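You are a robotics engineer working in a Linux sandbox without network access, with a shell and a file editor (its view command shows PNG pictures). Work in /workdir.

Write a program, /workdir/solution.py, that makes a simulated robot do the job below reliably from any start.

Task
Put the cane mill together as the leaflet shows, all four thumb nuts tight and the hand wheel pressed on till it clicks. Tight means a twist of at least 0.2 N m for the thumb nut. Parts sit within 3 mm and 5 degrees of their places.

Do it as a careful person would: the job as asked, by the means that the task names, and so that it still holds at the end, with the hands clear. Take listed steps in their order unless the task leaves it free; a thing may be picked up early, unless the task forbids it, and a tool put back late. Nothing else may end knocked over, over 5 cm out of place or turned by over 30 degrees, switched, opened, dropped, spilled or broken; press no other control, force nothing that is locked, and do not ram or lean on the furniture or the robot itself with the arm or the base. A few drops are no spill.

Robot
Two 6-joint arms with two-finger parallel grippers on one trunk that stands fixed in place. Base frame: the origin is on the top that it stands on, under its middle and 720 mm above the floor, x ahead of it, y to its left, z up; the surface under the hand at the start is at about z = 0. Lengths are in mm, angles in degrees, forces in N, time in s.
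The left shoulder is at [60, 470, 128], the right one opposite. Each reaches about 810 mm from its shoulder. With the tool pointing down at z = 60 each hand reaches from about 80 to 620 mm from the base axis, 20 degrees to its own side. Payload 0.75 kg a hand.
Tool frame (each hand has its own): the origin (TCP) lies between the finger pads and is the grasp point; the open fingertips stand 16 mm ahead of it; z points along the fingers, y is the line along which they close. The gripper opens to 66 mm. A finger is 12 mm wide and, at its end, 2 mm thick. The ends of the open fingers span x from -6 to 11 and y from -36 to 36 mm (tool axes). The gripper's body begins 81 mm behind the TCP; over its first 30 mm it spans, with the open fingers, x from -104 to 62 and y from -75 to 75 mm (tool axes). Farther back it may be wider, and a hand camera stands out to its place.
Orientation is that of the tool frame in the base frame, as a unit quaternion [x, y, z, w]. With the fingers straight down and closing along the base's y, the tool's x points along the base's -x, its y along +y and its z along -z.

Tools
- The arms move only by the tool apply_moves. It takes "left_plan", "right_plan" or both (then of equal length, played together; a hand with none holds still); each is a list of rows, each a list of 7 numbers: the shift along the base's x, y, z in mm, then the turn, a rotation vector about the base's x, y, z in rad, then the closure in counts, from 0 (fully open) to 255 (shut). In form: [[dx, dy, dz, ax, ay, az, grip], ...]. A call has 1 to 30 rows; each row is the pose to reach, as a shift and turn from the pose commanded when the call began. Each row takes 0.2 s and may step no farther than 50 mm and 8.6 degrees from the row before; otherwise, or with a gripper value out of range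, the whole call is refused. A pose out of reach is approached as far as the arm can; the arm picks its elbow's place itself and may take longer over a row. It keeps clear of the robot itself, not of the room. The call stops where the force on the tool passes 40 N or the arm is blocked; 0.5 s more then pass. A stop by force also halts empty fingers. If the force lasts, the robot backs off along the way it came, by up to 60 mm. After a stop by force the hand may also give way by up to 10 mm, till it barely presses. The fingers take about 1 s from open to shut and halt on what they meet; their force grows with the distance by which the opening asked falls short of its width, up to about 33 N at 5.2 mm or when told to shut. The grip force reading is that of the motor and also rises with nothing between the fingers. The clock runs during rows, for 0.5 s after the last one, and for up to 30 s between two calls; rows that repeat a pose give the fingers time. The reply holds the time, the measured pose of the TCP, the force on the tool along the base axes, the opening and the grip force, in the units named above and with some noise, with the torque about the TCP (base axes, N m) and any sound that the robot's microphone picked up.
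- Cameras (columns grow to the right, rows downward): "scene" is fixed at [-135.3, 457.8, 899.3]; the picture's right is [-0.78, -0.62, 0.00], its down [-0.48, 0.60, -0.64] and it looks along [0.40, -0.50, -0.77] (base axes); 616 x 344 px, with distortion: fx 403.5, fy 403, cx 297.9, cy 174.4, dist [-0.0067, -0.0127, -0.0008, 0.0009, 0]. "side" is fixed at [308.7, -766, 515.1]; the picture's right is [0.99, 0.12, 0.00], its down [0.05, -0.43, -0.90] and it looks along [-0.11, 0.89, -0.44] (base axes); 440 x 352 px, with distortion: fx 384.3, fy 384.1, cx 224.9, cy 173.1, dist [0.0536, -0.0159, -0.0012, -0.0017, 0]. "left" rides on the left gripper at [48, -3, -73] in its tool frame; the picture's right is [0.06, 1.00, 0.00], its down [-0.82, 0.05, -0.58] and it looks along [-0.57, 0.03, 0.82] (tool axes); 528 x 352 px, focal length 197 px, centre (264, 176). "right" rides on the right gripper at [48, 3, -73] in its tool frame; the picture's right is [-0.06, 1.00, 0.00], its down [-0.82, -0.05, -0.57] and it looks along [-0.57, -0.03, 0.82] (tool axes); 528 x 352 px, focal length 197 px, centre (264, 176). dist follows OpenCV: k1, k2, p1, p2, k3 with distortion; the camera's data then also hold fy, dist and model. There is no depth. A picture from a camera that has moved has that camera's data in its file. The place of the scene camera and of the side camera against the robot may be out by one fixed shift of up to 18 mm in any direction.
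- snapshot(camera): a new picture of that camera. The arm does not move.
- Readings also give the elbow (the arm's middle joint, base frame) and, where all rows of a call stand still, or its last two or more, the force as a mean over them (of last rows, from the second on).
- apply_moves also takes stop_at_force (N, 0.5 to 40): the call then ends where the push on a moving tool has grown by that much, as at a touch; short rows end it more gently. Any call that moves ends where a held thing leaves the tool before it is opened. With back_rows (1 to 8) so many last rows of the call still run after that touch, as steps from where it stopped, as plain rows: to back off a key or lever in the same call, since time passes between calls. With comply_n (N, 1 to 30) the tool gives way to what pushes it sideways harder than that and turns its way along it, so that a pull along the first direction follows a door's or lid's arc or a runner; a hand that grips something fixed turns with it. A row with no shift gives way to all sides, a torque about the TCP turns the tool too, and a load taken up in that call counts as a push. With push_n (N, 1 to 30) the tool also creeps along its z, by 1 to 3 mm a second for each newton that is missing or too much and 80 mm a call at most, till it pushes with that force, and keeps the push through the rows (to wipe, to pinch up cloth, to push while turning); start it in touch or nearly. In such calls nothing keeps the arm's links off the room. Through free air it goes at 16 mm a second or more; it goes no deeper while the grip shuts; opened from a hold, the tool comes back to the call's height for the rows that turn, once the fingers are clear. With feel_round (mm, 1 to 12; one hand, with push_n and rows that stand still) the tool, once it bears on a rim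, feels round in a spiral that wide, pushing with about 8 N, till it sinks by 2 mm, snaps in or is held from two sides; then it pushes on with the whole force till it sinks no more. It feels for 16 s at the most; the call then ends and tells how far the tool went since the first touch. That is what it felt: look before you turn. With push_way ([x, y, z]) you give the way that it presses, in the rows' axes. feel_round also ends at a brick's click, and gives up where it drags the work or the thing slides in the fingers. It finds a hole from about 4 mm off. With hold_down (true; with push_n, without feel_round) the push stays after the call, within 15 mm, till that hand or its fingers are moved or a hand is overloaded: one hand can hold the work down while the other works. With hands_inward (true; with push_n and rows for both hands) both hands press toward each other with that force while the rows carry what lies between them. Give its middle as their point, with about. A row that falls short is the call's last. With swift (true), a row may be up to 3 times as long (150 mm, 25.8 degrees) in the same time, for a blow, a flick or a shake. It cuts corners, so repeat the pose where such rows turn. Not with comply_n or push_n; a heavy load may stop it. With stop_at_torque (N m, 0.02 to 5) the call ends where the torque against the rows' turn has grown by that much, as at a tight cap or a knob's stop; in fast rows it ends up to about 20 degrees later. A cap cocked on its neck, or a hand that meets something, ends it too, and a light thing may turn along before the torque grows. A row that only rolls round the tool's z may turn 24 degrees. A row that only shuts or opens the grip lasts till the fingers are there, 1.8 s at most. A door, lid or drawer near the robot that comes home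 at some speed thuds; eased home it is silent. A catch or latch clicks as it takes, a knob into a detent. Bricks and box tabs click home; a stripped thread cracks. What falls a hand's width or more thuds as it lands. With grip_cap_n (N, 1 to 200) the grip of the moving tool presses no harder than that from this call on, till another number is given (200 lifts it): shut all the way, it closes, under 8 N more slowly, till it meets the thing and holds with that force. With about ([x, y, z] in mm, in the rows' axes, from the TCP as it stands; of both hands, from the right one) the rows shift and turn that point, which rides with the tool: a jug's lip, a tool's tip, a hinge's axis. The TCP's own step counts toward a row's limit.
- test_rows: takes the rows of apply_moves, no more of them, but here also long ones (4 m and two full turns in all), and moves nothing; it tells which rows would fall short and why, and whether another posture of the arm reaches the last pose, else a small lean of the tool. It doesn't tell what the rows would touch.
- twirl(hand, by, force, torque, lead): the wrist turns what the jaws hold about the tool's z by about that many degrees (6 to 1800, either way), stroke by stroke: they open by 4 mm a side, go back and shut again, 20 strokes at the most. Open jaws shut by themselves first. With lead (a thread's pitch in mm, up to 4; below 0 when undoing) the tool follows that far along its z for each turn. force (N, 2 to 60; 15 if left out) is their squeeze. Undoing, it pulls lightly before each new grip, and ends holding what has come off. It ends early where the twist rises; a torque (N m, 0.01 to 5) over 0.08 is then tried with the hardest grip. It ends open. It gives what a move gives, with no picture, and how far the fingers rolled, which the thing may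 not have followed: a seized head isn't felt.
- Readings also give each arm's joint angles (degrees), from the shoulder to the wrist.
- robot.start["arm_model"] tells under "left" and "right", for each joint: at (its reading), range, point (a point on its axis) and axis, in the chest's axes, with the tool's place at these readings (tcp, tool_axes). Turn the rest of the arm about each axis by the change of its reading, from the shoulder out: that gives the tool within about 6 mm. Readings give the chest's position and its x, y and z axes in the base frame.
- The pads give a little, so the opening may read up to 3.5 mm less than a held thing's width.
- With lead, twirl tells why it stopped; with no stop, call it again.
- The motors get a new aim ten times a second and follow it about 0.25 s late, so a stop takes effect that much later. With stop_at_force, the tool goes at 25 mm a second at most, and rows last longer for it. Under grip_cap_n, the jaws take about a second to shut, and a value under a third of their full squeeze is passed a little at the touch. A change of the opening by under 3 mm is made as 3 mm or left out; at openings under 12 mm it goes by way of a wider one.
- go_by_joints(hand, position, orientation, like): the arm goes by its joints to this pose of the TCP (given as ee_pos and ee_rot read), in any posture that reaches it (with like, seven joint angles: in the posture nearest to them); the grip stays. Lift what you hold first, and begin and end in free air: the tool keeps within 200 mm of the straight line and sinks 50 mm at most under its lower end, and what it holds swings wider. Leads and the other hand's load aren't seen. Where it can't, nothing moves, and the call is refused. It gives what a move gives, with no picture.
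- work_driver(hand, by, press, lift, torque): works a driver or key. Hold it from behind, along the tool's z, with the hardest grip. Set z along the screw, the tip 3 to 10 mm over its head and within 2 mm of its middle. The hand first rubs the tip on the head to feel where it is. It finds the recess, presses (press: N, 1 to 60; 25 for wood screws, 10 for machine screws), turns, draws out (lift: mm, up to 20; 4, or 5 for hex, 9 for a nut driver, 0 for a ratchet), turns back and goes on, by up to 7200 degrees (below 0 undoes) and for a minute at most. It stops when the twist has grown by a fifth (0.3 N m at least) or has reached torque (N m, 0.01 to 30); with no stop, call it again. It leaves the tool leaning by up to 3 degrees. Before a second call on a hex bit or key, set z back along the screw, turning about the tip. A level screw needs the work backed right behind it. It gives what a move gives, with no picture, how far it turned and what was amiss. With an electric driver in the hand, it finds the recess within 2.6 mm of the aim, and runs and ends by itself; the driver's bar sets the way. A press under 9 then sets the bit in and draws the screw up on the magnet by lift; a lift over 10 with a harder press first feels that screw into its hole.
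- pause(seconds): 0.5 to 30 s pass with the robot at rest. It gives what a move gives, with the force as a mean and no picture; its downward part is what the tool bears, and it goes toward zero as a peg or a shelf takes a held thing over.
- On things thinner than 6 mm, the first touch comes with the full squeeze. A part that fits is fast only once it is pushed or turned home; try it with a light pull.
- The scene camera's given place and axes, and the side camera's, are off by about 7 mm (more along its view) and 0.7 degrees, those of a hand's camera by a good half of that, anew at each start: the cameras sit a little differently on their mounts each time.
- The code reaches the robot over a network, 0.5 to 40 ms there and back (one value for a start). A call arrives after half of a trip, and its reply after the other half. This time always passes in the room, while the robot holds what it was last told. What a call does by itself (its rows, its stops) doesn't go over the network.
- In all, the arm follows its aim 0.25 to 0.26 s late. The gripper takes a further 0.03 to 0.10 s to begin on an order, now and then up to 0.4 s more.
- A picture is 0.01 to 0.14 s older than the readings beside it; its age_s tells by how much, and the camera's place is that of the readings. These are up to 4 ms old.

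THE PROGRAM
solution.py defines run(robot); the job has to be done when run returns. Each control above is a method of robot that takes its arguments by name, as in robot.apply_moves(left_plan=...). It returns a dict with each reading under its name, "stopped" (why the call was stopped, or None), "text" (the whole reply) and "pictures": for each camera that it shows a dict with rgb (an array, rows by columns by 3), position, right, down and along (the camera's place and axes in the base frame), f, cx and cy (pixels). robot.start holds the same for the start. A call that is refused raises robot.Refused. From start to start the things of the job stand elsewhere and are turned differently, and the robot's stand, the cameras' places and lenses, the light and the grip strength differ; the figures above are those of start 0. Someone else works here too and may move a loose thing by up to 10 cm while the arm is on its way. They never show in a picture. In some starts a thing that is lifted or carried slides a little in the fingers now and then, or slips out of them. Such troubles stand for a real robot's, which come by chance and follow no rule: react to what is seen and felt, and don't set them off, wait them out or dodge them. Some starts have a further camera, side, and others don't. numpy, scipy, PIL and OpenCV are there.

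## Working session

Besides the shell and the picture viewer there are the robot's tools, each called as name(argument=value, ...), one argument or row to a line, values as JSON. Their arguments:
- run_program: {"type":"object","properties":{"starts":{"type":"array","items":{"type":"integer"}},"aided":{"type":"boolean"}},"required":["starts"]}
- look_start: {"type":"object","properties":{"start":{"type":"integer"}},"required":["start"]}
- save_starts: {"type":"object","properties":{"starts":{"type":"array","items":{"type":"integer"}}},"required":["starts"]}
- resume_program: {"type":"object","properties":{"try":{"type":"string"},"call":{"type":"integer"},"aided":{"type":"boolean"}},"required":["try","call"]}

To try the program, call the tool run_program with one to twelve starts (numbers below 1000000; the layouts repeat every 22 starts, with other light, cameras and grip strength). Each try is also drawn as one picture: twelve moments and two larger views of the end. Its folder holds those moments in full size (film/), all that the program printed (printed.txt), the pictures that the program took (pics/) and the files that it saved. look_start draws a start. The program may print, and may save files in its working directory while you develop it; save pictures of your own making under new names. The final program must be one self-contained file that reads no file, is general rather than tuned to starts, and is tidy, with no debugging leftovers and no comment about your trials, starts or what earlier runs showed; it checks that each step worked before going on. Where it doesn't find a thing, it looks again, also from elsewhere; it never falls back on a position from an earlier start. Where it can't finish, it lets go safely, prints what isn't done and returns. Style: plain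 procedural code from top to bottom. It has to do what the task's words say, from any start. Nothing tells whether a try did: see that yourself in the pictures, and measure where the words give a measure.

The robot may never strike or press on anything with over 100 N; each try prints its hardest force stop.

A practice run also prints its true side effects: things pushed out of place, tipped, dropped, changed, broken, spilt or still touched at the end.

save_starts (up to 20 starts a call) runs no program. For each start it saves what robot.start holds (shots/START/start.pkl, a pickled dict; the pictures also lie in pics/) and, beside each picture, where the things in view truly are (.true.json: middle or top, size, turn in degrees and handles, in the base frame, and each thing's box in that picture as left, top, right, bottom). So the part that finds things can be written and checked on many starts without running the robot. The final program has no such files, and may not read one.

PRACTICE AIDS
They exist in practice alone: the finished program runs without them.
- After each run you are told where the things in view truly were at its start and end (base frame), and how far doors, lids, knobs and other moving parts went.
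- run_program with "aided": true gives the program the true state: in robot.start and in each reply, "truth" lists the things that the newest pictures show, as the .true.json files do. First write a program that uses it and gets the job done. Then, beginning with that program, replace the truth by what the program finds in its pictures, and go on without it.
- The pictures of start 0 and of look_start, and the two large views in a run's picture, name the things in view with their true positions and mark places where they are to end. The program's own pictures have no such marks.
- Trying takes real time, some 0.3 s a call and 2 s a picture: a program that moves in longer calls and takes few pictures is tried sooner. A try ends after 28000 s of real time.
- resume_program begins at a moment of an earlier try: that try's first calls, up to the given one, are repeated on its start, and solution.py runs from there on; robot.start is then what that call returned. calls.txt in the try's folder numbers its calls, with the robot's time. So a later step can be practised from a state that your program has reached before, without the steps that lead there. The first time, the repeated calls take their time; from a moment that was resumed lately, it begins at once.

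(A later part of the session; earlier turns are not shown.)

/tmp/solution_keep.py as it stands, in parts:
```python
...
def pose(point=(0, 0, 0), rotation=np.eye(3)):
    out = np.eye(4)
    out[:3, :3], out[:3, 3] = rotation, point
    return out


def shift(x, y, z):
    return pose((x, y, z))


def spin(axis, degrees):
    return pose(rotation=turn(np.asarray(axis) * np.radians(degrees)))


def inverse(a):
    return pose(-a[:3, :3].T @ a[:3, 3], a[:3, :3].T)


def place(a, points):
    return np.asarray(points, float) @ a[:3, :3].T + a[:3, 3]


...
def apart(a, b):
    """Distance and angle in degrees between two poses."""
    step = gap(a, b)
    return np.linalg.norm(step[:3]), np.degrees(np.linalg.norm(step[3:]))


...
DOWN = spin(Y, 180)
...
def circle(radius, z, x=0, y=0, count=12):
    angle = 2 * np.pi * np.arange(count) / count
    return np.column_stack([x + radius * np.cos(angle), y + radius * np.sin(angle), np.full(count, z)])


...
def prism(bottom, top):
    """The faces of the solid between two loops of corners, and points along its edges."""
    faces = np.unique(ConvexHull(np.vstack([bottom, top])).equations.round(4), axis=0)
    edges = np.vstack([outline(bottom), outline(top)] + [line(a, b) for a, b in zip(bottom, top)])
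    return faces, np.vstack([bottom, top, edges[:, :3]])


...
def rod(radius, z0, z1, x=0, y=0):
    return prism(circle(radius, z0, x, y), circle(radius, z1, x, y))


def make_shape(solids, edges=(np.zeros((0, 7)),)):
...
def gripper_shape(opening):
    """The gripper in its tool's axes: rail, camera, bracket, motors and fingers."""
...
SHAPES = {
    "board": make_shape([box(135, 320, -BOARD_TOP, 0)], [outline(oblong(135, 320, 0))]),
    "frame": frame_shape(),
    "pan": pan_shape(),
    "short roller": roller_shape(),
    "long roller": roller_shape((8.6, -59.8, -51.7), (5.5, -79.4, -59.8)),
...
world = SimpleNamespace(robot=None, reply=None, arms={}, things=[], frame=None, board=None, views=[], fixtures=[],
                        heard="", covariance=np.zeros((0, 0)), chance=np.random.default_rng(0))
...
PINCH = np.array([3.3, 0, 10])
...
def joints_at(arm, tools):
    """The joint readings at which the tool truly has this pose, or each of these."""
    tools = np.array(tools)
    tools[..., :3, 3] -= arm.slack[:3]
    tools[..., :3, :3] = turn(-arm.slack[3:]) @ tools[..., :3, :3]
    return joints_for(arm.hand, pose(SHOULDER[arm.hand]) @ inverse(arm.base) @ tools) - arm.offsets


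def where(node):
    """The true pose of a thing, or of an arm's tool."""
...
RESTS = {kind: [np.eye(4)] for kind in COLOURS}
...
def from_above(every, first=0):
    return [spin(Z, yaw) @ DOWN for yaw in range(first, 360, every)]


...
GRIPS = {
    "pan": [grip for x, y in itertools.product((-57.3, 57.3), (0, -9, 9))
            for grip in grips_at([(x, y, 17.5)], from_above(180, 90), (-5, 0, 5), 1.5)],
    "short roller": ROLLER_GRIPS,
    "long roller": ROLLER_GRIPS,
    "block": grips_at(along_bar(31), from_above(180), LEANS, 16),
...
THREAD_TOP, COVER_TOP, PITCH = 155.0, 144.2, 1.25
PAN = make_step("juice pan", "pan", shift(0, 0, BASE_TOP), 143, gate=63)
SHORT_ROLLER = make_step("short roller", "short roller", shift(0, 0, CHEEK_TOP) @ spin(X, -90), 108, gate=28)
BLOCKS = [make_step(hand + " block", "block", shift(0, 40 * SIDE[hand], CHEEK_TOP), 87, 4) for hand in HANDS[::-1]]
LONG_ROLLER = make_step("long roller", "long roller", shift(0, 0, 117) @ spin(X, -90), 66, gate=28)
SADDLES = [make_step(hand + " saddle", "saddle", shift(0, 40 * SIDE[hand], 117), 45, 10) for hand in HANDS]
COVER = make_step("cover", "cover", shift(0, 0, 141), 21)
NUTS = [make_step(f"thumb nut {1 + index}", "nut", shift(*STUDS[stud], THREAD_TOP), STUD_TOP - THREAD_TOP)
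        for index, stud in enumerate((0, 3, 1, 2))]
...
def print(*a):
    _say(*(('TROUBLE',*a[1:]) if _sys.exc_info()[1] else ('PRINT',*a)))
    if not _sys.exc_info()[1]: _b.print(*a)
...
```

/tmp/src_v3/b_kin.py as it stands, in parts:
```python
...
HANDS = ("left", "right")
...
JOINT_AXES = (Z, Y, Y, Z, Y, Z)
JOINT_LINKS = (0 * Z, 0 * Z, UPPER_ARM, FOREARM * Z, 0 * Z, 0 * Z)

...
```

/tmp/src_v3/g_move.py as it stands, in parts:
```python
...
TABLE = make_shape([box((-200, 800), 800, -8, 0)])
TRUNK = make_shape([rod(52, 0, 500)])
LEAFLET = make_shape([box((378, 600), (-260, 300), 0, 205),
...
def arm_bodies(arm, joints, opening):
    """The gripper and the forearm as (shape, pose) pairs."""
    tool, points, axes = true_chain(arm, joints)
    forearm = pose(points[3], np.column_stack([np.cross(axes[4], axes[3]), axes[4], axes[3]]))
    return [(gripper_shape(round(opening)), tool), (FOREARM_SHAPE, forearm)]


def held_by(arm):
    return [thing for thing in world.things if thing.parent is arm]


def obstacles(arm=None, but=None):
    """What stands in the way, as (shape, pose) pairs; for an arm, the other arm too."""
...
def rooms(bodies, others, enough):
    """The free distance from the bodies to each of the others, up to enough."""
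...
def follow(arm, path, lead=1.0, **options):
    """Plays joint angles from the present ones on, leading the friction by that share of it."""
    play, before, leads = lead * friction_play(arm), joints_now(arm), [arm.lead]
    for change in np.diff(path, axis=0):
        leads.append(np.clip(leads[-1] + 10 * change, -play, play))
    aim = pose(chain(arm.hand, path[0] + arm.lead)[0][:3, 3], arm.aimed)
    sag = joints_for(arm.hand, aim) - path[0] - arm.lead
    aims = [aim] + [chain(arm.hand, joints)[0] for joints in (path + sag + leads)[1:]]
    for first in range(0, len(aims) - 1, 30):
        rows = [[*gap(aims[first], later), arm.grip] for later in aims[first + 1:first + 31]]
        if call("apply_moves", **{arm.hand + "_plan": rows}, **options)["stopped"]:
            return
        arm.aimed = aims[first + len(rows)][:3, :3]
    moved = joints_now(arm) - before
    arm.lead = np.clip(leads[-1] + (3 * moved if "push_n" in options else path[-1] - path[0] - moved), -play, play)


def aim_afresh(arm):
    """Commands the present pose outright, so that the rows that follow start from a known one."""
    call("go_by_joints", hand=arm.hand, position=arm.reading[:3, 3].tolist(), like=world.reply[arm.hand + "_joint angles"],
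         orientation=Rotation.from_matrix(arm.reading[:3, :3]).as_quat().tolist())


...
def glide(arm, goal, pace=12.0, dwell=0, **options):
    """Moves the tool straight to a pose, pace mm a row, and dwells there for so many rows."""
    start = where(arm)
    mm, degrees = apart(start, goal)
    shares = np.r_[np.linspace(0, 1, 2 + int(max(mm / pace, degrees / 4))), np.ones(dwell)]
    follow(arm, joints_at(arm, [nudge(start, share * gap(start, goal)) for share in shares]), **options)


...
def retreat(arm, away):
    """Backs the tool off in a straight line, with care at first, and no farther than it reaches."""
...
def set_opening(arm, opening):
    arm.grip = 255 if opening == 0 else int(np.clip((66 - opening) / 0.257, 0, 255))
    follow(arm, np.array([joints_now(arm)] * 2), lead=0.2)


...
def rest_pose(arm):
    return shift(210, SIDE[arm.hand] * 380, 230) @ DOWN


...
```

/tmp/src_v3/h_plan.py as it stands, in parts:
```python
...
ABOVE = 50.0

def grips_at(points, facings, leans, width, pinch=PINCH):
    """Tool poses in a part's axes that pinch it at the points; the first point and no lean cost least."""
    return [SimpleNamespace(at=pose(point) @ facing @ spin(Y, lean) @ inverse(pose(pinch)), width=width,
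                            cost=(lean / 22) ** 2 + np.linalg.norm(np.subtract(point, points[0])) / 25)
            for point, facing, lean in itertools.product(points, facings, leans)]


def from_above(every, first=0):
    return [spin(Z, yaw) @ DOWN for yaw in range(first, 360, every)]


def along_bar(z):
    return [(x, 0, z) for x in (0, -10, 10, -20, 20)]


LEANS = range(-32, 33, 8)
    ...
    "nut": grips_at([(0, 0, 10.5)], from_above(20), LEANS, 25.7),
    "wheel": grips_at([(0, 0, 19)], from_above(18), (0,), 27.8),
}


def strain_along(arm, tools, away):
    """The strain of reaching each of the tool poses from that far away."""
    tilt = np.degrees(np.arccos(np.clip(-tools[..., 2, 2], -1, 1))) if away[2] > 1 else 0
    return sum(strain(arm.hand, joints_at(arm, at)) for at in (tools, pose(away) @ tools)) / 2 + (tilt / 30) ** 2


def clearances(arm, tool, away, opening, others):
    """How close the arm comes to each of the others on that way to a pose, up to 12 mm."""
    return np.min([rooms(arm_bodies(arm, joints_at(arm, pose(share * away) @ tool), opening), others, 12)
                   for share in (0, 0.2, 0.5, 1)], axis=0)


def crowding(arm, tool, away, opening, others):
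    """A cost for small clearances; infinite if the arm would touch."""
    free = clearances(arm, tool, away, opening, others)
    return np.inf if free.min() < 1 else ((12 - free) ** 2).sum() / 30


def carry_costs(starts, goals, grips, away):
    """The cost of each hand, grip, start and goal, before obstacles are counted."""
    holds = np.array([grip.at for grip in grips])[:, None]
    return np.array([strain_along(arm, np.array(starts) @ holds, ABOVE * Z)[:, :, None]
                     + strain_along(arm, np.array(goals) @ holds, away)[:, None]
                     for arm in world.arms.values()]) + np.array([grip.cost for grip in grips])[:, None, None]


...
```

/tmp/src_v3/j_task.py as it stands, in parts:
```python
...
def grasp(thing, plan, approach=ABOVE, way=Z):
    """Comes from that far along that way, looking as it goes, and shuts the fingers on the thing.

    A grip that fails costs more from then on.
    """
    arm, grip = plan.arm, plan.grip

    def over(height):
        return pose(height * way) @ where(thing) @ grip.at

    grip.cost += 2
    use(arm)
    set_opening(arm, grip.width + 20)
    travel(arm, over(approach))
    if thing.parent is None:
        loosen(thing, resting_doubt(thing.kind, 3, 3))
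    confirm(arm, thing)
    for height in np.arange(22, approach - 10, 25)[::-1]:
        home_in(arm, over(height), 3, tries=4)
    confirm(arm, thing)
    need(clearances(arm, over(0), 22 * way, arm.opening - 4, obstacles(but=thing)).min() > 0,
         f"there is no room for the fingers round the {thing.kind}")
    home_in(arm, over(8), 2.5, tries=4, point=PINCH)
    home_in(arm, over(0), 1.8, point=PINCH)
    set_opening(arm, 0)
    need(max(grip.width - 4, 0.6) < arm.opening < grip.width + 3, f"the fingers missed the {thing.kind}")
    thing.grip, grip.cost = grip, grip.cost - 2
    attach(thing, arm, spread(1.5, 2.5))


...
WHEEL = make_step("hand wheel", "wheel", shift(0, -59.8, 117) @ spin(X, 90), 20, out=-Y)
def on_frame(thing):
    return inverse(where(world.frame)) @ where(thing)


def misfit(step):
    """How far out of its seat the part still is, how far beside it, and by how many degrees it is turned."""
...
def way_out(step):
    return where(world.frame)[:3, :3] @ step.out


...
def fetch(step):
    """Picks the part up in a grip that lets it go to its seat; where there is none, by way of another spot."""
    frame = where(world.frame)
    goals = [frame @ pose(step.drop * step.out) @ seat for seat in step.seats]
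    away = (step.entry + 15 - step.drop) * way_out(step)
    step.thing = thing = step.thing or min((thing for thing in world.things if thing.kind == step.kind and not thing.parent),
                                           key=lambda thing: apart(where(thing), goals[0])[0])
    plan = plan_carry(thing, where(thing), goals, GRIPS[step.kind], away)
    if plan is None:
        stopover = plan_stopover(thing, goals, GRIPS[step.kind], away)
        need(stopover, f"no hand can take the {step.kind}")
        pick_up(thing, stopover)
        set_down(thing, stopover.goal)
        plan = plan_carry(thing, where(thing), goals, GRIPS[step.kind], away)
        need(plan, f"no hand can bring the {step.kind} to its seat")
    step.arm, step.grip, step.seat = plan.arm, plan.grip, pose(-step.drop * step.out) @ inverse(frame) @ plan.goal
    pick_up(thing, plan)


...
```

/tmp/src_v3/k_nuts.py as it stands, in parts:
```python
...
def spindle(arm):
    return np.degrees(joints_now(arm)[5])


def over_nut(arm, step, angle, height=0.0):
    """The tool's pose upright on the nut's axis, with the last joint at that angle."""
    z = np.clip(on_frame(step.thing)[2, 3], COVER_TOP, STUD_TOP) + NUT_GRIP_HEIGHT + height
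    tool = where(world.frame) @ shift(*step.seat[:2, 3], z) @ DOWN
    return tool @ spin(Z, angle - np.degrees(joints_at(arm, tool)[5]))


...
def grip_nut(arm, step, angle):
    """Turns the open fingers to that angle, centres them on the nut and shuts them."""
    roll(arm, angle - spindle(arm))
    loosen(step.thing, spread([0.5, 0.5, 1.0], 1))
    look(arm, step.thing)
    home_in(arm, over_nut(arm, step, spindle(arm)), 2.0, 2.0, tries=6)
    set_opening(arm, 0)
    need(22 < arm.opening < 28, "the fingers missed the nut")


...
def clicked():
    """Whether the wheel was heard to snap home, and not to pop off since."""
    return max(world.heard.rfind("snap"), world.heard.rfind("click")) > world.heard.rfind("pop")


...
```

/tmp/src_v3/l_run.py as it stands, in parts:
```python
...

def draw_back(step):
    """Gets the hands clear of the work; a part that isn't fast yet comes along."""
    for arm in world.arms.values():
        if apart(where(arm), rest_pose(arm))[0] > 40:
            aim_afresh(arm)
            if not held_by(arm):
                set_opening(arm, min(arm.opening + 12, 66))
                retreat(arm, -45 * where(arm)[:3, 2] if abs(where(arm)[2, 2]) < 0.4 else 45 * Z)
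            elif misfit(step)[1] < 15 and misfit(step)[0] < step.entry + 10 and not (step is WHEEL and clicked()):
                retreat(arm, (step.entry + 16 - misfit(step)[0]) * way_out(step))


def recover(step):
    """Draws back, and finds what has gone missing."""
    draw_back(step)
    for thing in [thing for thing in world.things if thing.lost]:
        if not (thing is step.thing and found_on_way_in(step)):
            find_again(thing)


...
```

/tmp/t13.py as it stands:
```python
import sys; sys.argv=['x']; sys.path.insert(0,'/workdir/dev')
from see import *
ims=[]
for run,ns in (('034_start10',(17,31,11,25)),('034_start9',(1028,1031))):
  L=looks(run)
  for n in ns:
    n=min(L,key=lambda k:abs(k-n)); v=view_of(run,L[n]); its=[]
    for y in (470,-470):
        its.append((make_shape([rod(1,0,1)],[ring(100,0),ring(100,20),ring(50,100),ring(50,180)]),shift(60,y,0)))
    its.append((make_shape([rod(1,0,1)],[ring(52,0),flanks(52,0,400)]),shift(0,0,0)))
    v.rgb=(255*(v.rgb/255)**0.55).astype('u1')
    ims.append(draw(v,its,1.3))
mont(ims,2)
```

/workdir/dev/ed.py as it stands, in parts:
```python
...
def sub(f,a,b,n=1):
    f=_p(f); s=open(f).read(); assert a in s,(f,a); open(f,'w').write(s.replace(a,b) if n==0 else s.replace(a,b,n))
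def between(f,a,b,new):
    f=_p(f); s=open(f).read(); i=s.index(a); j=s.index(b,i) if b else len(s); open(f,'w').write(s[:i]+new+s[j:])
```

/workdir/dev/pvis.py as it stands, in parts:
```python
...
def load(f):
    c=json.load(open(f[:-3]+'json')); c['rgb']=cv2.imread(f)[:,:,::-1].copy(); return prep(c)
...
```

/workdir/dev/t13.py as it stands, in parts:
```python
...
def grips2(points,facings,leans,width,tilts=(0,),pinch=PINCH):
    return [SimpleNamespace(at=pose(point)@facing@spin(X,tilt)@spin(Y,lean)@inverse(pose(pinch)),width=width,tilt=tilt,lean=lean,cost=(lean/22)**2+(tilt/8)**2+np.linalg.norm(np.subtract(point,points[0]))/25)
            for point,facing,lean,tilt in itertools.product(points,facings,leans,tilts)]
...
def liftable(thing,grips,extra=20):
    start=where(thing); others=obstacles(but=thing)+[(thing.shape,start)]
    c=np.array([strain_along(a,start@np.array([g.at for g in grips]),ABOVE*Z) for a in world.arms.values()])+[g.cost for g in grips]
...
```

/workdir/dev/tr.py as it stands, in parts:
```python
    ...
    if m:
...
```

View /tmp/m.png

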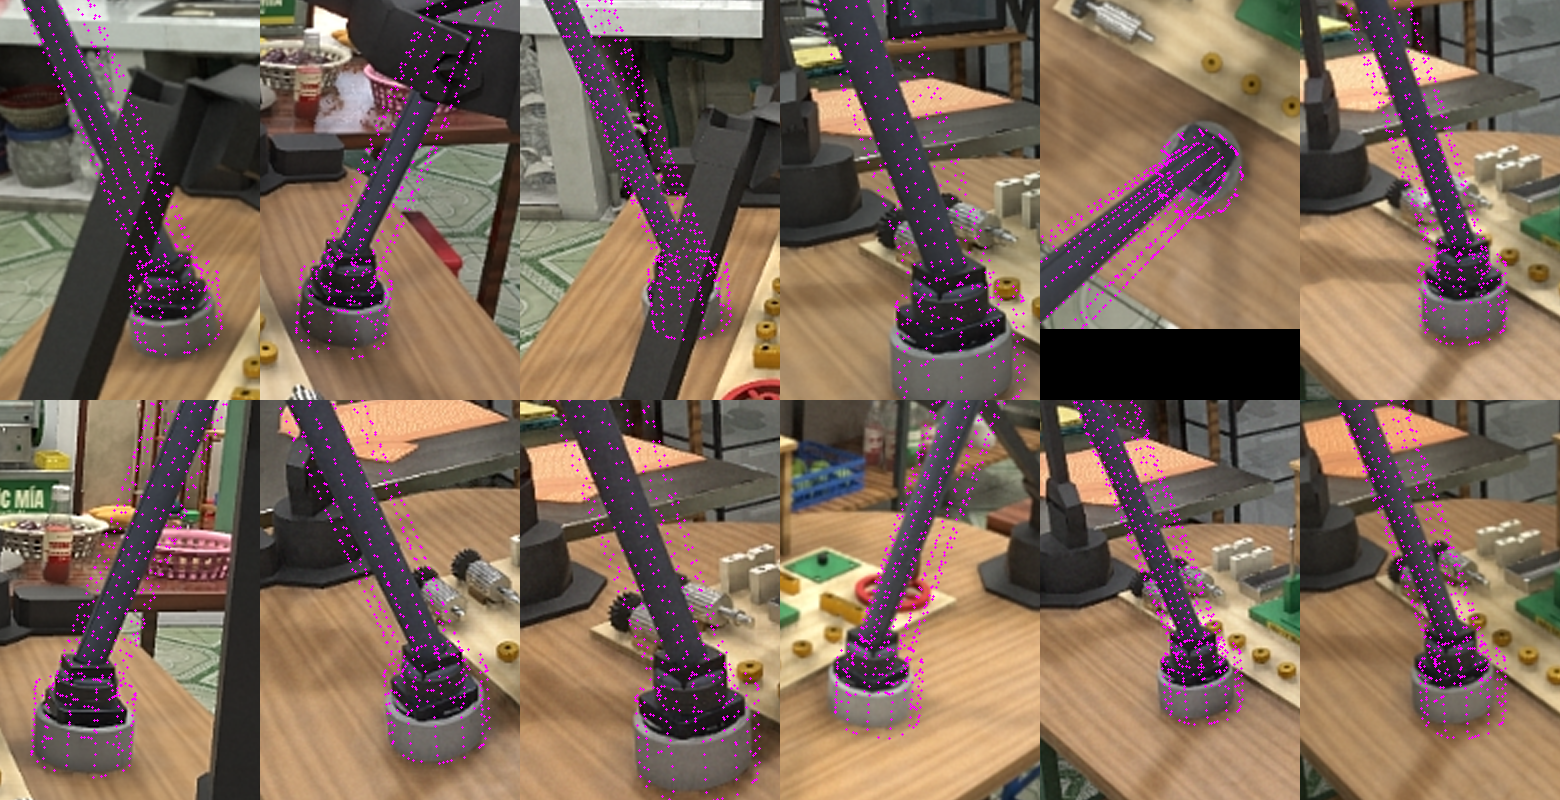

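```bash
cd /workdir/dev; python3 - <<'EOF'
from ed import *
sub('g_move.py','TRUNK = make_shape([rod(52, 0, 500)])','TRUNK = make_shape([rod(52, 0, 62), rod(36, 62, 100), prism(circle(28, 100), circle(28, 500, -150))])')
EOF
cat ed.py | head -20; cat > t17.py <<'EOF'
# map of nut feasibility
exec(open('t13.py').read().split("rng=np")[0])
F=[GRIPS['nut'],grips2([(0,0,10.5)],from_above(10),range(-56,57,8),25.7),grips2([(0,0,10.5)],from_above(10),range(-56,57,8),25.7,(-10,10,-20,20)),grips2([(0,0,10.5)],from_above(10),range(-56,57,8),25.7,(-30,30,-40,40))]
f=sys.argv[1]
vars(world).update(pickle.load(open(sorted(glob.glob(f'/workdir/runs/{f}/cp*.pkl'),key=lambda n:int(n.split('cp')[-1][:-4]))[0],'rb'))[0])
for t in world.things: t.shape=SHAPES[t.kind]
frame=where(world.frame); print(f,frame[:3,3])
for step in (PAN,SHORT_ROLLER,*BLOCKS,LONG_ROLLER,*SADDLES,COVER,*NUTS[:3]):
    thing=min((t for t in world.things if t.kind==step.kind and not t.parent),key=lambda t:apart(where(t),frame@step.seat)[0])
    thing.parent=world.frame; thing.local=step.seat if step.kind!='nut' else shift(*step.seat[:2,3],COVER_TOP)
thing=[t for t in world.things if t.kind=='nut' and not t.parent][0]
for x in (-102,-110,-118,-126,-140,-155):
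    out=[]
    for y in (-60,-30,0,30,60):
        thing.local=frame@shift(x,y,0)
        for n,fam in enumerate(F):
            g=liftable(thing,fam,int(sys.argv[2]))
            if g: break
        out.append(f'{n}:t{g.tilt}l{g.lean}'.ljust(12) if g and n else '0'.ljust(12) if g else 'X'.ljust(12))
    print(x,*out,flush=True)
EOF
(timeout 550 python3 t17.py 038_start16 20 > /tmp/a.txt 2>&1 & timeout 550 python3 t17.py 038_start19 12 > /tmp/b.txt 2>&1; wait); cat /tmp/a.txt /tmp/b.txt
```

```text
def _p(f): return f if '/' in f else '/workdir/src/'+(f if f.endswith('.py') else f+'.py')
def sub(f,a,b,n=1):
    f=_p(f); s=open(f).read(); assert a in s,(f,a); open(f,'w').write(s.replace(a,b) if n==0 else s.replace(a,b,n))
def between(f,a,b,new):
    f=_p(f); s=open(f).read(); i=s.index(a); j=s.index(b,i) if b else len(s); open(f,'w').write(s[:i]+new+s[j:])
038_start16 [252.31  25.7   12.17]
-102 1:t0l-8      X            X            X            0           
-110 0            X            X            1:t0l-8      0           
-118 0            1:t0l-40     X            1:t0l-40     0           
-126 0            0            0            0            0           
-140 0            0            0            0            0           
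-155 0            0            0            0            0           
038_start19 [255.32 -14.69  12.39]
-102 1:t0l-8      X            X            2:t-10l-8    0           
-110 0            1:t0l-8      X            1:t0l32      0           
-118 0            1:t0l-48     1:t0l-56     1:t0l40      0           
-126 0            0            0            0            0           
-140 0            0            0            0            0           
-155 0            0            0            0            0           
```

```bash
cd /workdir/dev; cat > t18.py <<'EOF'
# map of feasibility with off-centre grips
exec(open('t13.py').read().split("rng=np")[0])
def aside(grips,mm): return [SimpleNamespace(at=g.at@shift(0,s*mm,0),width=46,tilt=s*mm,lean=g.lean,cost=g.cost) for g in grips for s in (-1,1)]
kind=sys.argv[2]
if kind=='nut':
    G=grips2([(0,0,10.5)],from_above(10),range(-56,57,8),25.7); F=[GRIPS['nut'],G,aside(G,10),aside(G,14)]; done=(PAN,SHORT_ROLLER,*BLOCKS,LONG_ROLLER,*SADDLES,COVER,*NUTS[:3])
    XS,YS=(-98,-102,-110,-118),(-45,-30,-15,0,15,30,45)
else:
    G=grips2([(x,0,16) for x in (0,-10,10,-20,20,-28,28)],from_above(180),range(-40,41,8),16); F=[GRIPS['saddle'],G,aside(G,15),aside(G,19)]; done=(PAN,SHORT_ROLLER,*BLOCKS,LONG_ROLLER,SADDLES[0])
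    XS,YS=(-90,-60,-30,0,25,50),(-113,-118,-124,-130,-138)
f=sys.argv[1]
vars(world).update(pickle.load(open(sorted(glob.glob(f'/workdir/runs/{f}/cp*.pkl'),key=lambda n:int(n.split('cp')[-1][:-4]))[0],'rb'))[0])
for t in world.things: t.shape=SHAPES[t.kind]
frame=where(world.frame); print(f,frame[:3,3])
for step in done:
    thing=min((t for t in world.things if t.kind==step.kind and not t.parent),key=lambda t:apart(where(t),frame@step.seat)[0])
    thing.parent=world.frame; thing.local=step.seat if step.kind!='nut' else shift(*step.seat[:2,3],COVER_TOP)
thing=[t for t in world.things if t.kind==kind and not t.parent][0]
for x in XS:
    out=[]
    for y in YS:
        thing.local=frame@shift(x,y,0)
        for n,fam in enumerate(F):
            g=liftable(thing,fam)
            if g: break
        out.append(f'{n}:a{g.tilt}l{g.lean}'.ljust(12) if g and n else '0'.ljust(12) if g else 'X'.ljust(12))
    print(x,*out,flush=True)
EOF
(timeout 550 python3 t18.py 038_start16 nut > /tmp/a.txt 2>&1 & (timeout 550 python3 t18.py 038_start16 saddle; python3 t18.py 038_start18 saddle) > /tmp/b.txt 2>&1; wait); cat /tmp/a.txt /tmp/b.txt
```

```text
038_start16 [252.31  25.7   12.17]
-98 X            3:a14l-8     X            X            X            3:a-14l-8    2:a-10l-8   
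-102 2:a10l-8     3:a14l-8     X            X            X            3:a-14l-8    0           
-110 3:a-14l24    X            X            X            3:a-14l-8    1:a0l-8      0           
-118 0            1:a0l-40     3:a-14l-16   2:a10l32     2:a10l32     1:a0l-40     0           
038_start16 [252.31  25.7   12.17]
-90 0            0            0            0            0           
-60 1:a0l8       1:a0l8       0            0            0           
-30 X            3:a19l0      0            0            0           
0 X            3:a19l8      2:a15l8      0            0           
25 X            3:a19l-8     2:a15l-8     0            0           
50 X            3:a19l0      2:a15l0      0            0           
038_start18 [266.96 -29.24  12.55]
-90 0            0            0            0            0           
-60 1:a0l0       1:a0l0       0            0            0           
-30 X            3:a19l0      0            0            0           
0 X            3:a19l8      1:a0l24      0            0           
25 X            3:a19l-8     2:a15l-8     0            0           
50 X            3:a19l0      2:a15l0      0            0           
```

```bash
cd /workdir/dev; python3 tr.py 038_start10 668 700 2 | cut -c1-190
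```

```text
668 r 1 [0.2 0.4 -6.1] F [-6 -11 -4] w 39.2 [301.5 -8.7 182.5]
669 r 1 [-1.5 -1 3.5] F [-1 -3 0] w 24.1 [301.2 -8.2 182.5]
670 r 9 [0 0 -0.6] F [-5 -10 0] w 24.1 stop_at=0.15 [300.3 -9.2 181.8]
671 r 1 [0 0 0] F [-1 -2 -1] w 39.2 [301.1 -8.7 181.7]
672 r 9 [0 0 -0] F [5 10 2] w 39.2 [302.7 -8.1 175.7]
673 LOOK r fr+79 bo+81 co+67 nu+74 nu+71 nu+81
674 r 1 [-5.5 -1.7 11.1] F [7 13 4] w 39.2 [301.3 -10.1 185.9]
675 r 1 [1 4 -8.8] F [0 -4 0] w 39.2 [300.8 -9.4 186.4]
676 r 1 [0.3 0.8 -4.6] F [-5 -12 -4] w 39.2 [299.9 -9.6 182.5]
677 r 1 [0.5 -2.3 3.5] F [-1 -3 0] w 24.1 [299.7 -9.4 182.5]
678 r 9 [0 0 -0.6] F [-3 -8 -3] w 24.1 stop_at=0.15 [301.4 -8.3 182.1]
679 r 1 [0 0 -0] F [-6 -9 -4] w 39.2 [299.7 -10.3 183.1]
680 r 9 [0 0 -0] F [6 13 4] w 39.2 [300.6 -7.4 174.6]
681 LOOK r fr+78 bo+80 co+71 nu+74 nu+69 nu+79
682 r 1 [1.6 -4.7 12.1] F [6 11 3] w 39.2 [299.5 -9.4 186.6]
683 r 1 [3.5 4.4 -8.7] F [-5 -11 -3] w 39.2 [302.3 -9.1 188.9]
684 r 1 [-6.3 -1.3 -13.2] F [1 0 3] w 39.2 [301.5 -10 179.9]
685 r 1 [1.9 -0.7 6.8] F [1 3 2] w 24.1 [300.1 -9.3 179.1]
686 r 9 [0 0 -0.6] F [5 5 1] w 24.1 stop_at=0.15 [301.7 -8.3 178.3]
687 r 1 [0 0 0] F [4 7 3] w 39.2 [299.6 -9.9 178.3]
688 r 9 [0 0 -0] F [17 17 -5] w 39.9 [327 -14 172]
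689 LOOK r fr+75 bo+81 nu+81 nu+76 nu+78 bl+71
690 r 3 [-30.7 2 14.6] F [10 11 2] w 39.5 [285.2 -13.5 184.3]
691 r 2 [16.9 6.7 -9 ] F [-4 -13 -4] w 39.5 [291 -8.9 185.3]
692 r 1 [10 0.2 -4.9] F [-5 -12 -4] w 39.2 [296.5 -4.1 183.1]
693 r 1 [3.1 -7 -7.1] F [1 2 2] w 39.2 [297.2 -5.7 179.9]
694 r 1 [5.2 -0.2 6.2] F [-3 -7 -2] w 39.2 [300.3 -8.3 180.4]
695 r 1 [-2.5 0.3 3.4] F [2 0 0] w 17.1 [305.6 -8.5 180.6]
695 TROUBLE the fingers missed the nut
696 go_by r 1 [0 0 0] F [0 -1 5] w 16.8 [306.2 -7.8 180.4]
697 r 1 [0 0 0] F [0 0 2] w 28.7 [309.6 -10.1 175.8]
698 r 1 [1.2 1.4 0.5] F [-6 -12 -2] w 28.3 [309.1 -10.6 173.9]
699 r 2 [1.6 -2.5 26.4] F [-2 -3 -3] w 28.7 [309.2 -10.1 187.3]
700 r 3 [2.2 2.2 18.3] F [-6 -12 -5] w 28.7 [310.7 -7 215.8]
700 PLAN_STROKES 1.0s right (-150, 30)
```

```bash
cd /workdir/dev; python3 - <<'EOF'
from ed import *
between('h_plan.py','def grips_at(','def from_above','''def grips_at(points, facings, leans, width, pinch=PINCH):
    """Tool poses in a part's axes that pinch it at the points; the first point and no lean cost least."""
    return [SimpleNamespace(at=pose(point) @ facing @ spin(Y, lean) @ inverse(pose(pinch)), width=width,
                            opening=width + 20, skew=np.eye(4),
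                            cost=(lean / 22) ** 2 + np.linalg.norm(np.subtract(point, points[0])) / 25)
            for point, facing, lean in itertools.product(points, facings, leans)]


def off_centre(grips):
    """The grips, and the same begun wide open and to one side, so that one finger sweeps the part to the other."""
    return grips + [SimpleNamespace(at=grip.at, width=grip.width, opening=66, cost=grip.cost + 5,
                                    skew=shift(0, side * (27 - grip.width / 2), 0)) for grip in grips for side in (-1, 1)]


''')
sub('h_plan.py','''def along_bar(z):
    return [(x, 0, z) for x in (0, -10, 10, -20, 20)]
''','''def along_bar(z, farthest=20):
    return [(x, 0, z) for x in sorted(range(-farthest, farthest + 1, 10), key=abs)]
''')
sub('h_plan.py','''    "wheel": grips_at([(0, 0, 19)], from_above(18), (0,), 27.8),
}
''','''    "wheel": grips_at([(0, 0, 19)], from_above(18), (0,), 27.8),
}
# Grips that only serve to get a part out of a tight spot.
STEEP_LEANS = range(-56, 57, 8)
SPARE_GRIPS = {
    "pan": [grip for x, y in itertools.product((0, -20, 20, -40, 40), (-28.7, 28.7))
            for grip in grips_at([(x, y, 17.5)], from_above(180), (-30, -15, 0, 15, 30), 1.5)],
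    "block": grips_at(along_bar(31, 30), from_above(180), STEEP_LEANS, 16),
    "saddle": off_centre(grips_at(along_bar(16, 30), from_above(180), STEEP_LEANS, 16)),
    "cover": off_centre(grips_at([(0, 0, 12.5)], from_above(15), STEEP_LEANS, 16.7)),
    "nut": off_centre(grips_at([(0, 0, 10.5)], from_above(10), STEEP_LEANS, 25.7)),
    "wheel": grips_at([(0, 0, 19)], from_above(18), (-24, -12, 12, 24), 27.8),
}
''')
between('h_plan.py','def clearances(','def crowding','''def clearances(arm, tool, away, opening, others):
    """How close the arm comes to each of the others on that way to a pose, up to 12 mm."""
    free = np.full(len(others), 12.0)
    for share in (0, 0.2, 0.5, 1):
        if free.min() > -2:
            bodies = arm_bodies(arm, joints_at(arm, pose(share * away) @ tool), opening)
            free = np.minimum(free, rooms(bodies, others, 12))
    return free


''')
between('h_plan.py','def carry_costs(',None,'''def lifting_costs(starts, grips):
    """The cost of each hand, grip and start, before obstacles are counted."""
    tools = np.array(starts) @ np.array([grip.at @ grip.skew for grip in grips])[:, None]
    return np.array([strain_along(arm, tools, ABOVE * Z) + [[grip.cost] for grip in grips] for arm in world.arms.values()])


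def placing_costs(goals, grips, away):
    """The same for each hand, grip and goal."""
    tools = np.array(goals) @ np.array([grip.at for grip in grips])[:, None]
    return np.array([strain_along(arm, tools, away) for arm in world.arms.values()])


def cheapest(costs):
    """The indices of the finite costs, the lowest first."""
    return zip(*np.unravel_index(np.argsort(costs, axis=None)[:np.isfinite(costs).sum()], costs.shape))


def plan_carry(thing, start, goals, grips, away):
    """The best hand, grip and goal for taking the thing from start to a goal, or None."""
    costs, others = lifting_costs([start], grips) + placing_costs(goals, grips, away), obstacles(but=thing)
    best, lifting = None, {}
    for count, (hand, which, goal) in enumerate(cheapest(costs)):
        arm, grip, cost = world.arms[HANDS[hand]], grips[which], costs[hand, which, goal]
        if count > (150 if best else 1500) or best and cost >= best.cost - 0.3:
            break
        if (hand, which) not in lifting:
            lifting[hand, which] = crowding(arm, start @ grip.at @ grip.skew, ABOVE * Z, grip.opening,
                                            others + [(thing.shape, start)])
        cost += lifting[hand, which]
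        if cost < (best.cost if best else np.inf):
            cost += crowding(arm, goals[goal] @ grip.at, away, grip.width + 6, others)
        if cost < (best.cost if best else np.inf):
            best = SimpleNamespace(arm=arm, grip=grip, goal=goals[goal], cost=cost)
    return best


def with_room(grips, costs, crowded):
    """The cheapest few of the grips that aren't too crowded."""
    found = {}
    for hand, which, spot in cheapest(costs):
        if len(found) < 30 and which not in found and np.isfinite(crowded(world.arms[HANDS[hand]], grips[which], spot)):
            found[which] = grips[which]
    return list(found.values())


def free_spots(thing):
    """Resting poses on the board that have room around them."""
    board, others = where(world.board), obstacles(but=thing)
    lying = RESTS[thing.kind][0].copy()
    lying[2, 3] = -place(lying, thing.shape.skin)[:, 2].min()
    yaws = [0] if thing.kind == "nut" else range(0, 180, 45)
    spots = [board @ shift(x, y, 0) @ spin(Z, yaw) @ lying
             for x in range(-90, 91, 20) for y in range(-240, 241, 20) for yaw in yaws if abs(y) > 100 or x < -30]
    return [spot for spot in spots if rooms([(thing.shape, shift(0, 0, 8) @ spot)], others, 7.5).min() > 7]


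def plan_stopover(thing, goals, away):
    """A plan for putting the thing down on the board at a spot from which it can go to a goal, or None."""
    start, grips, spots = where(thing), GRIPS[thing.kind], free_spots(thing)
    all_grips, others, everything = grips + SPARE_GRIPS.get(thing.kind, []), obstacles(but=thing), obstacles()
    firsts = with_room(all_grips, lifting_costs([start], all_grips), lambda arm, grip, _: crowding(
        arm, start @ grip.at @ grip.skew, ABOVE * Z, grip.opening, everything))
    seconds = with_room(grips, placing_costs(goals, grips, away), lambda arm, grip, goal: crowding(
        arm, goals[goal] @ grip.at, away, grip.width + 6, others))
    if not (firsts and seconds and spots):
        return None
    costs = ((lifting_costs([start], firsts) + placing_costs(spots, firsts, ABOVE * Z)).min(axis=(0, 1))
             + (lifting_costs(spots, seconds) + placing_costs(goals, seconds, away).min(axis=2, keepdims=True)).min(axis=(0, 1))
             + [apart(spot, start)[0] / 400 for spot in spots])
    best = None
    for count, (index,) in enumerate(cheapest(costs)):
        if best and (count > 25 or costs[index] >= best.cost - 1):
            break
        first = plan_carry(thing, start, [spots[index]], firsts, ABOVE * Z)
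        second = first and plan_carry(thing, spots[index], goals, seconds, away)
        if second and (best is None or first.cost + second.cost < best.cost):
            best, first.cost = first, first.cost + second.cost
    return best
''')
sub('j_task.py','plan_stopover(thing, goals, GRIPS[step.kind], away)','plan_stopover(thing, goals, away)')
sub('j_task.py','return pose(height * way) @ where(thing) @ grip.at','return pose(height * way) @ where(thing) @ grip.at @ grip.skew')
sub('j_task.py','set_opening(arm, grip.width + 20)','set_opening(arm, grip.opening)')
sub('b_kin.py','JOINT_LINKS =','JOINT_LIMITS = np.radians([76.9, 104, 178, 174, 125, 174])\nJOINT_LINKS =')
sub('g_move.py','for joints in (path + sag + leads)[1:]]','for joints in np.clip(path + sag + leads, -JOINT_LIMITS, JOINT_LIMITS)[1:]]')
sub('k_nuts.py','''    """Turns the open fingers to that angle, centres them on the nut and shuts them."""
''','''    """Lifts the open fingers off the cover, turns them to that angle, centres them on the nut and shuts them."""
    glide(arm, over_nut(arm, step, spindle(arm), 4))
''')
between('l_run.py','def draw_back(','def recover','''def draw_back(step):
    """Gets the hands clear of the work; a part that isn't fast yet comes along."""
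    for arm in world.arms.values():
        if apart(where(arm), rest_pose(arm))[0] > 40:
            aim_afresh(arm)
            if not held_by(arm):
                set_opening(arm, min(arm.opening + 12, 66))
                if rooms([(gripper_shape(round(arm.opening)), where(arm))], obstacles(arm), 16).min() < 15:
                    retreat(arm, -45 * where(arm)[:3, 2] if abs(where(arm)[2, 2]) < 0.4 else 45 * Z)
            elif misfit(step)[1] < 15 and misfit(step)[0] < step.entry + 10 and not (step is WHEEL and clicked()):
                retreat(arm, (step.entry + 16 - misfit(step)[0]) * way_out(step))


''')
EOF
cat > t19.py <<'EOF'
# full planner on displaced parts
from lib import *
rng=np.random.default_rng(int(sys.argv[1])); K=int(sys.argv[2]); GAP=14
def plan(step,thing):
    frame=where(world.frame); goals=[frame@pose(step.drop*step.out)@s for s in step.seats]; away=(step.entry+15-step.drop)*way_out(step); t0=time.time(); keep=thing.local
    p=plan_carry(thing,where(thing),goals,GRIPS[step.kind],away); tag=''
    if p is None:
        s=plan_stopover(thing,goals,away); tag='S'
        if s: tag+=('a' if s.grip.opening==66 else ''); thing.local=s.goal; p=plan_carry(thing,where(thing),goals,GRIPS[step.kind],away); tag+=f'{s.cost:.0f}>'
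    thing.local=keep; dt=time.time()-t0
    return tag+(f'{p.cost:.0f}' if p else f'NONE{on_frame(thing)[:2,3].round()}')+(f'[{dt:.0f}s]' if dt>8 else '')
for f in sys.argv[3:]:
    vars(world).update(pickle.load(open(sorted(glob.glob(f'/workdir/runs/{f}/cp*.pkl'),key=lambda n:int(n.split('cp')[-1][:-4]))[0],'rb'))[0])
    for t in world.things: t.shape=SHAPES[t.kind]
    for step in (PAN,SHORT_ROLLER,*BLOCKS,LONG_ROLLER,*SADDLES,COVER,*NUTS,WHEEL):
        frame=where(world.frame)
        thing=step.thing=min((t for t in world.things if t.kind==step.kind and not t.parent),key=lambda t:apart(where(t),frame@step.seat)[0])
        home=thing.local; out=[plan(step,thing),'|']
        for k in range(0 if 'roller' in step.kind else K):
            for _ in range(200):
                a=rng.uniform(0,6.283); d=rng.uniform(30,100); thing.local=shift(d*np.cos(a),d*np.sin(a),0)@home
                P=place(inverse(where(world.board))@thing.local,thing.shape.skin)
                if (abs(P[:,:2])<[133,318]).all() and rooms([(thing.shape,shift(0,0,16)@thing.local)],obstacles(but=thing),15).min()>=14 and rooms([(thing.shape,thing.local)],[(world.frame.shape,frame)],GAP+1).min()>GAP: break
            else: continue
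            out.append(plan(step,thing))
        print(f[-2:],step.kind,*out,flush=True)
        thing.parent=world.frame; thing.local=step.seat if step.kind!='nut' else shift(*step.seat[:2,3],COVER_TOP)
EOF
(timeout 570 python3 t19.py 1 6 038_start14 038_start16 038_start17 > /tmp/a.txt 2>&1 & timeout 570 python3 t19.py 2 6 038_start19 038_start18 038_start23 > /tmp/b.txt 2>&1; wait); cat /tmp/a.txt /tmp/b.txt
```

```text
14 pan 3 | 7 6 3 5 6 6
14 short roller 5 |
14 block 2 | 2 2 2 2 5 2
14 block 1 | 1 1 1 1 1 1
14 long roller 1 |
14 saddle S14>9[15s] | SNONE[  36. -117.] Sa22>9[9s] S11>9[16s] Sa19>9[17s] S11>9[16s] S10>9[11s]
14 saddle 3 | 3 3 3 3 3 3
14 cover 7 | 6 5 5 6 5 5
14 nut 4 | 7 S12>2[23s] 3 7 3 10
14 nut 5 | 4 5 8 4 3 5
14 nut 4 | 11 3 3 4 4 3
14 nut 4 | 3 5 3 4 3 3
14 wheel 3 | 3 3 3 3 3 3
16 pan 4 | 10 S4>4 6 9 6 8
16 short roller 5 |
16 block 2 | 2 2 2 2 2 2
16 block 1 | 1 1 1 1 1 1
16 long roller 1 |
16 saddle S11>10[8s] | S11>10 Sa21>10 Sa18>10[9s] S12>10[10s] Sa19>10[8s] S12>10[8s]
16 saddle 4 | 6 4 4 Sa13>3[34s] 4 3
16 cover 5 | 5 5 5 5 5 5
16 nut 6 | 3 Sa20>2[20s] SNONE[-113.    5.] 3 SNONE[-106.  -10.] 16
16 nut 10 | 8 3 5 8 11 9
16 nut 5 | 3 12 4 4 4 4
16 nut 4 | 3 11 6 2 5 3
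16 wheel 3 | 3 3 3 3 3 3
17 pan 4 | 6 8 5 5 8
17 short roller 5 |
17 block 1 | 1 1 1 1 1 1
17 block 1 | 1 1 1 1 1 1
17 long roller 1 |
17 saddle S9>8[15s] | S7>7[15s] S8>7[16s] S8>7[15s] Sa16>7[16s] S8>7[17s] S12>8[17s]
17 saddle 4 | 4 S10>4[28s] 5 4 7 5
17 cover 6 | 6 6 6 6 6 6
17 nut 6 | Sa28>2[20s] 13 13 7 15 16
17 nut 10 | 4 SNONE[-106.   -4.] 4 4 Sa31>2[18s] 9
17 nut 5 | 3 10 10 21 12 8
17 nut 4 | 3 4 3 3 Sa19>2[26s] 2
17 wheel 3 | 3 3 4 S6>3[26s] 3 3
19 pan 5 | 10 7 S4>4 S4>4
19 short roller 5 |
19 block SNONE[ 36. 235.] | SNONE[ -1. 202.] SNONE[ 28. 165.] SNONE[ 34. 162.] SNONE[ 12. 187.] SNONE[-16. 170.] SNONE[ 46. 195.]
19 block 1 | 1 1 1 1 1 1
19 long roller 2 |
19 saddle 7 | 6 6 7 10 6 Sa16>6[16s]
19 saddle 4 | 3 3 4 3 4 3
19 cover 4 | 4 4 4 4 4 4
19 nut 11 | Sa36>2[15s] 11 SNONE[-108.    1.] SNONE[-106.   -2.] Sa26>2[16s] Sa22>2[14s]
19 nut 6 | 8 9 21 SNONE[-110.   10.] 7 Sa20>2[21s]
19 nut 5 | 15 5 5 14 3 19
19 nut 4 | 21 4 4 7 7 3
19 wheel 3 | 3 S6>3[27s] 3 3 3 3
18 pan 4 | 11 S4>4 S4>4 S4>4
18 short roller 6 |
18 block S8>4 | S10>4 S8>4 S8>4 S8>4 S8>4 S11>4
18 block 1 | 1 1 1 1 1 1
18 long roller 3 |
18 saddle 7 | 5 8 Sa16>5[16s] 5 Sa16>5[19s] 5
18 saddle 3 | 4 4 3 3 3 3
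18 cover 4 | 4 4 4 4 4 4
18 nut 5 | S19>3[20s] 3 Sa27>3[19s] Sa23>3[21s] Sa18>3[20s] Sa22>3[17s]
18 nut 5 | 3 Sa18>2[29s] 6 6 3 Sa21>2[19s]
18 nut 4 | 3 9 3 Sa16>2[30s] 7 4
18 nut 4 | 3 4 6 7 5 3
18 wheel 3 | 3 3 3 3 3 3
23 pan 3 | 10 6
23 short roller 5 |
23 block SNONE[ 35. 235.] | SNONE[ 10. 177.] SNONE[ 13. 192.] SNONE[ 23. 207.] SNONE[ 33. 188.] SNONE[ 17. 172.] SNONE[  5. 248.]
23 block 1 | 1 1 1 1 1 1
23 long roller 2 |
23 saddle S8>7[15s] | S13>7[17s] Sa15>7[19s] Sa18>7[15s] 9 Sa16>7[15s] 7
23 saddle 4 | 3 3 4 4 4 3
23 cover 4 | 4 4 4 4 4 4
23 nut 5 | 8 3 3 9 16 5
```

```bash
cd /workdir/dev; cat > t20.py <<'EOF'
from lib import *
vars(world).update(pickle.load(open('/workdir/runs/038_start19/cp105.pkl','rb'))[0])
for t in world.things: t.shape=SHAPES[t.kind]
step=BLOCKS[0]; frame=where(world.frame); goals=[frame@pose(step.drop*step.out)@s for s in step.seats]; away=(step.entry+15-step.drop)*way_out(step)
thing=min((t for t in world.things if t.kind==step.kind and not t.parent),key=lambda t:apart(where(t),goals[0])[0])
print(plan_carry(thing,where(thing),goals,GRIPS['block'],away))
g=GRIPS['block']; c=placing_costs(goals,g,away); print(np.isfinite(c).sum(axis=(1,2)), c.min(axis=(1,2)))
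others=obstacles(but=thing)
for h,w,k in cheapest(c): print(h,w,k,round(c[h,w,k],1),round(g[w].cost,1),crowding(world.arms[HANDS[h]],goals[k]@g[w].at,away,22,others)) if h==0 else 0
print(plan_stopover(thing,goals,away))
EOF
python3 t20.py | cut -c1-200 | (head -12; tail -2)
```

```text
None
[  0 150] [inf  0.]
None
```

```bash
cd /workdir/dev; sed -i 's/len(found) < 30/len(found) < 120/' ../src/h_plan.py; cat > t21.py <<'EOF'
from lib import *
f=sys.argv[1]
vars(world).update(pickle.load(open(sorted(glob.glob(f'/workdir/runs/{f}/cp*.pkl'),key=lambda n:int(n.split('cp')[-1][:-4]))[0],'rb'))[0])
for t in world.things: t.shape=SHAPES[t.kind]
frame=where(world.frame); print(f,frame[:3,3])
for step in (PAN,SHORT_ROLLER,*BLOCKS,LONG_ROLLER,*SADDLES,COVER,*NUTS[:3]):
    thing=min((t for t in world.things if t.kind==step.kind and not t.parent),key=lambda t:apart(where(t),frame@step.seat)[0])
    thing.parent=world.frame; thing.local=step.seat if step.kind!='nut' else shift(*step.seat[:2,3],COVER_TOP)
thing=[t for t in world.things if t.kind=='nut' and not t.parent][0]
names=['table','trunk','leaflet','cr','cr']+[t.kind for t in world.things]
from scipy.optimize import minimize
rng=np.random.default_rng(0)
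for x,y in ((-106,0),(-112,0)):
    thing.local=frame@shift(x,y,0); others=obstacles()
    for away in (50,15):
      def ev(p,show=False):
        yaw,lean,tilt,aside,z=p; aside=np.clip(aside,-14,14); tilt=np.clip(tilt,-12,12); z=np.clip(z,9,14)
        tool=where(thing)@shift(0,0,z)@spin(Z,yaw)@DOWN@spin(X,tilt)@spin(Y,lean)@inverse(pose(PINCH))@shift(0,aside,0)
        op=min(66,38+2*abs(aside))
        w=max(abs(np.degrees(joints_at(arm,shift(0,0,h)@tool)[0])) for h in (0,away))
        free=np.min([rooms(arm_bodies(arm,joints_at(arm,shift(0,0,s*away)@tool),op)[:1],others,8) for s in (0,.3,1)],axis=0)
        if show: print(x,y,away,arm.hand,np.round(p),'waist %.1f'%w,{n:round(v,1) for n,v in zip(names,free) if v<6})
        return -min(free.min(),5)+max(0,w-76.3)*8-0.05*np.minimum(free,5).sum()
      for arm in world.arms.values():
        P=rng.uniform([0,-56,-10,-14,10],[360,56,10,14,13],(300,5)); S=np.array([ev(p) for p in P])
        for it in range(8):
            E=P[np.argsort(S)[:10]]; Q=np.repeat(E,6,0)+rng.normal(0,1,(60,5))*[6,6,3,4,1]*0.8**it; P=np.vstack([P,Q]); S=np.r_[S,[ev(p) for p in Q]]
        ev(P[S.argmin()],True)
EOF
(timeout 550 python3 t21.py 038_start16 > /tmp/a.txt 2>&1 & timeout 550 python3 t21.py 038_start19 > /tmp/b.txt 2>&1; wait); cat /tmp/a.txt /tmp/b.txt | sed 's/np.float64//g'
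```

```text
038_start16 [252.31  25.7   12.17]
-106 0 50 left [105.  35.  -9.   0.  14.] waist 76.0 {'frame': (3.2), 'board': (3.2), 'cover': (5.8), 'saddle': (3.6), 'nut': (4.4), 'block': (3.4)}
-106 0 50 right [100. -53.   9.   9.  14.] waist 76.1 {'frame': (-0.0), 'board': (0.1), 'cover': (1.1), 'saddle': (1.4), 'nut': (4.4), 'pan': (4.5), 'block': (0.7)}
-106 0 15 left [178.  -9.  -1.  -8.  12.] waist 75.4 {'board': (5.2), 'nut': (5.9)}
-106 0 15 right [175. -10.   2. -13.  11.] waist 76.3 {'board': (3.8), 'cover': (4.6), 'nut': (5.7)}
-112 0 50 left [269. -55.  -6.  -3.  14.] waist 75.8 {'frame': (3.7), 'board': (3.7), 'cover': (5.6), 'block': (6.0)}
-112 0 50 right [147. -15.   2.  13.  11.] waist 76.3 {'board': (2.4), 'cover': (0.9), 'saddle': (5.5), 'nut': (4.2), 'block': (2.7)}
-112 0 15 left [166.  -9.  -0.  -9.  13.] waist 76.2 {}
-112 0 15 right [170. -12.   3. -14.  14.] waist 76.1 {'board': (5.7), 'cover': (5.1), 'nut': (5.3)}
038_start19 [255.32 -14.69  12.39]
-106 0 50 left [107.  40. -14.   0.  14.] waist 76.2 {'frame': (2.5), 'board': (2.9), 'nut': (3.9), 'pan': (5.6)}
-106 0 50 right [ 95. -53.   7.   8.  14.] waist 76.3 {'frame': (0.1), 'board': (2.5), 'cover': (1.3), 'saddle': (1.8), 'nut': (5.4), 'block': (1.5)}
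-106 0 15 left [179. -10.   0. -10.  13.] waist 76.0 {'cover': (5.3), 'nut': (5.8)}
-106 0 15 right [174.  -8.  -0.   1.  12.] waist 75.9 {'nut': (5.5)}
-112 0 50 left [267. -52.  -7.  -3.  14.] waist 76.3 {'frame': (3.6), 'board': (3.8), 'cover': (4.7), 'saddle': (5.3), 'block': (5.1)}
-112 0 50 right [154. -12.   5.   8.  12.] waist 76.2 {'board': (3.1), 'cover': (3.3), 'saddle': (2.9), 'nut': (3.4), 'block': (2.6)}
-112 0 15 left [182. -12.  -2.  -1.  13.] waist 75.9 {'board': (5.1), 'cover': (5.8), 'nut': (5.3)}
-112 0 15 right [172. -10.   3. -12.  13.] waist 75.9 {'board': (5.0), 'nut': (5.2)}
```

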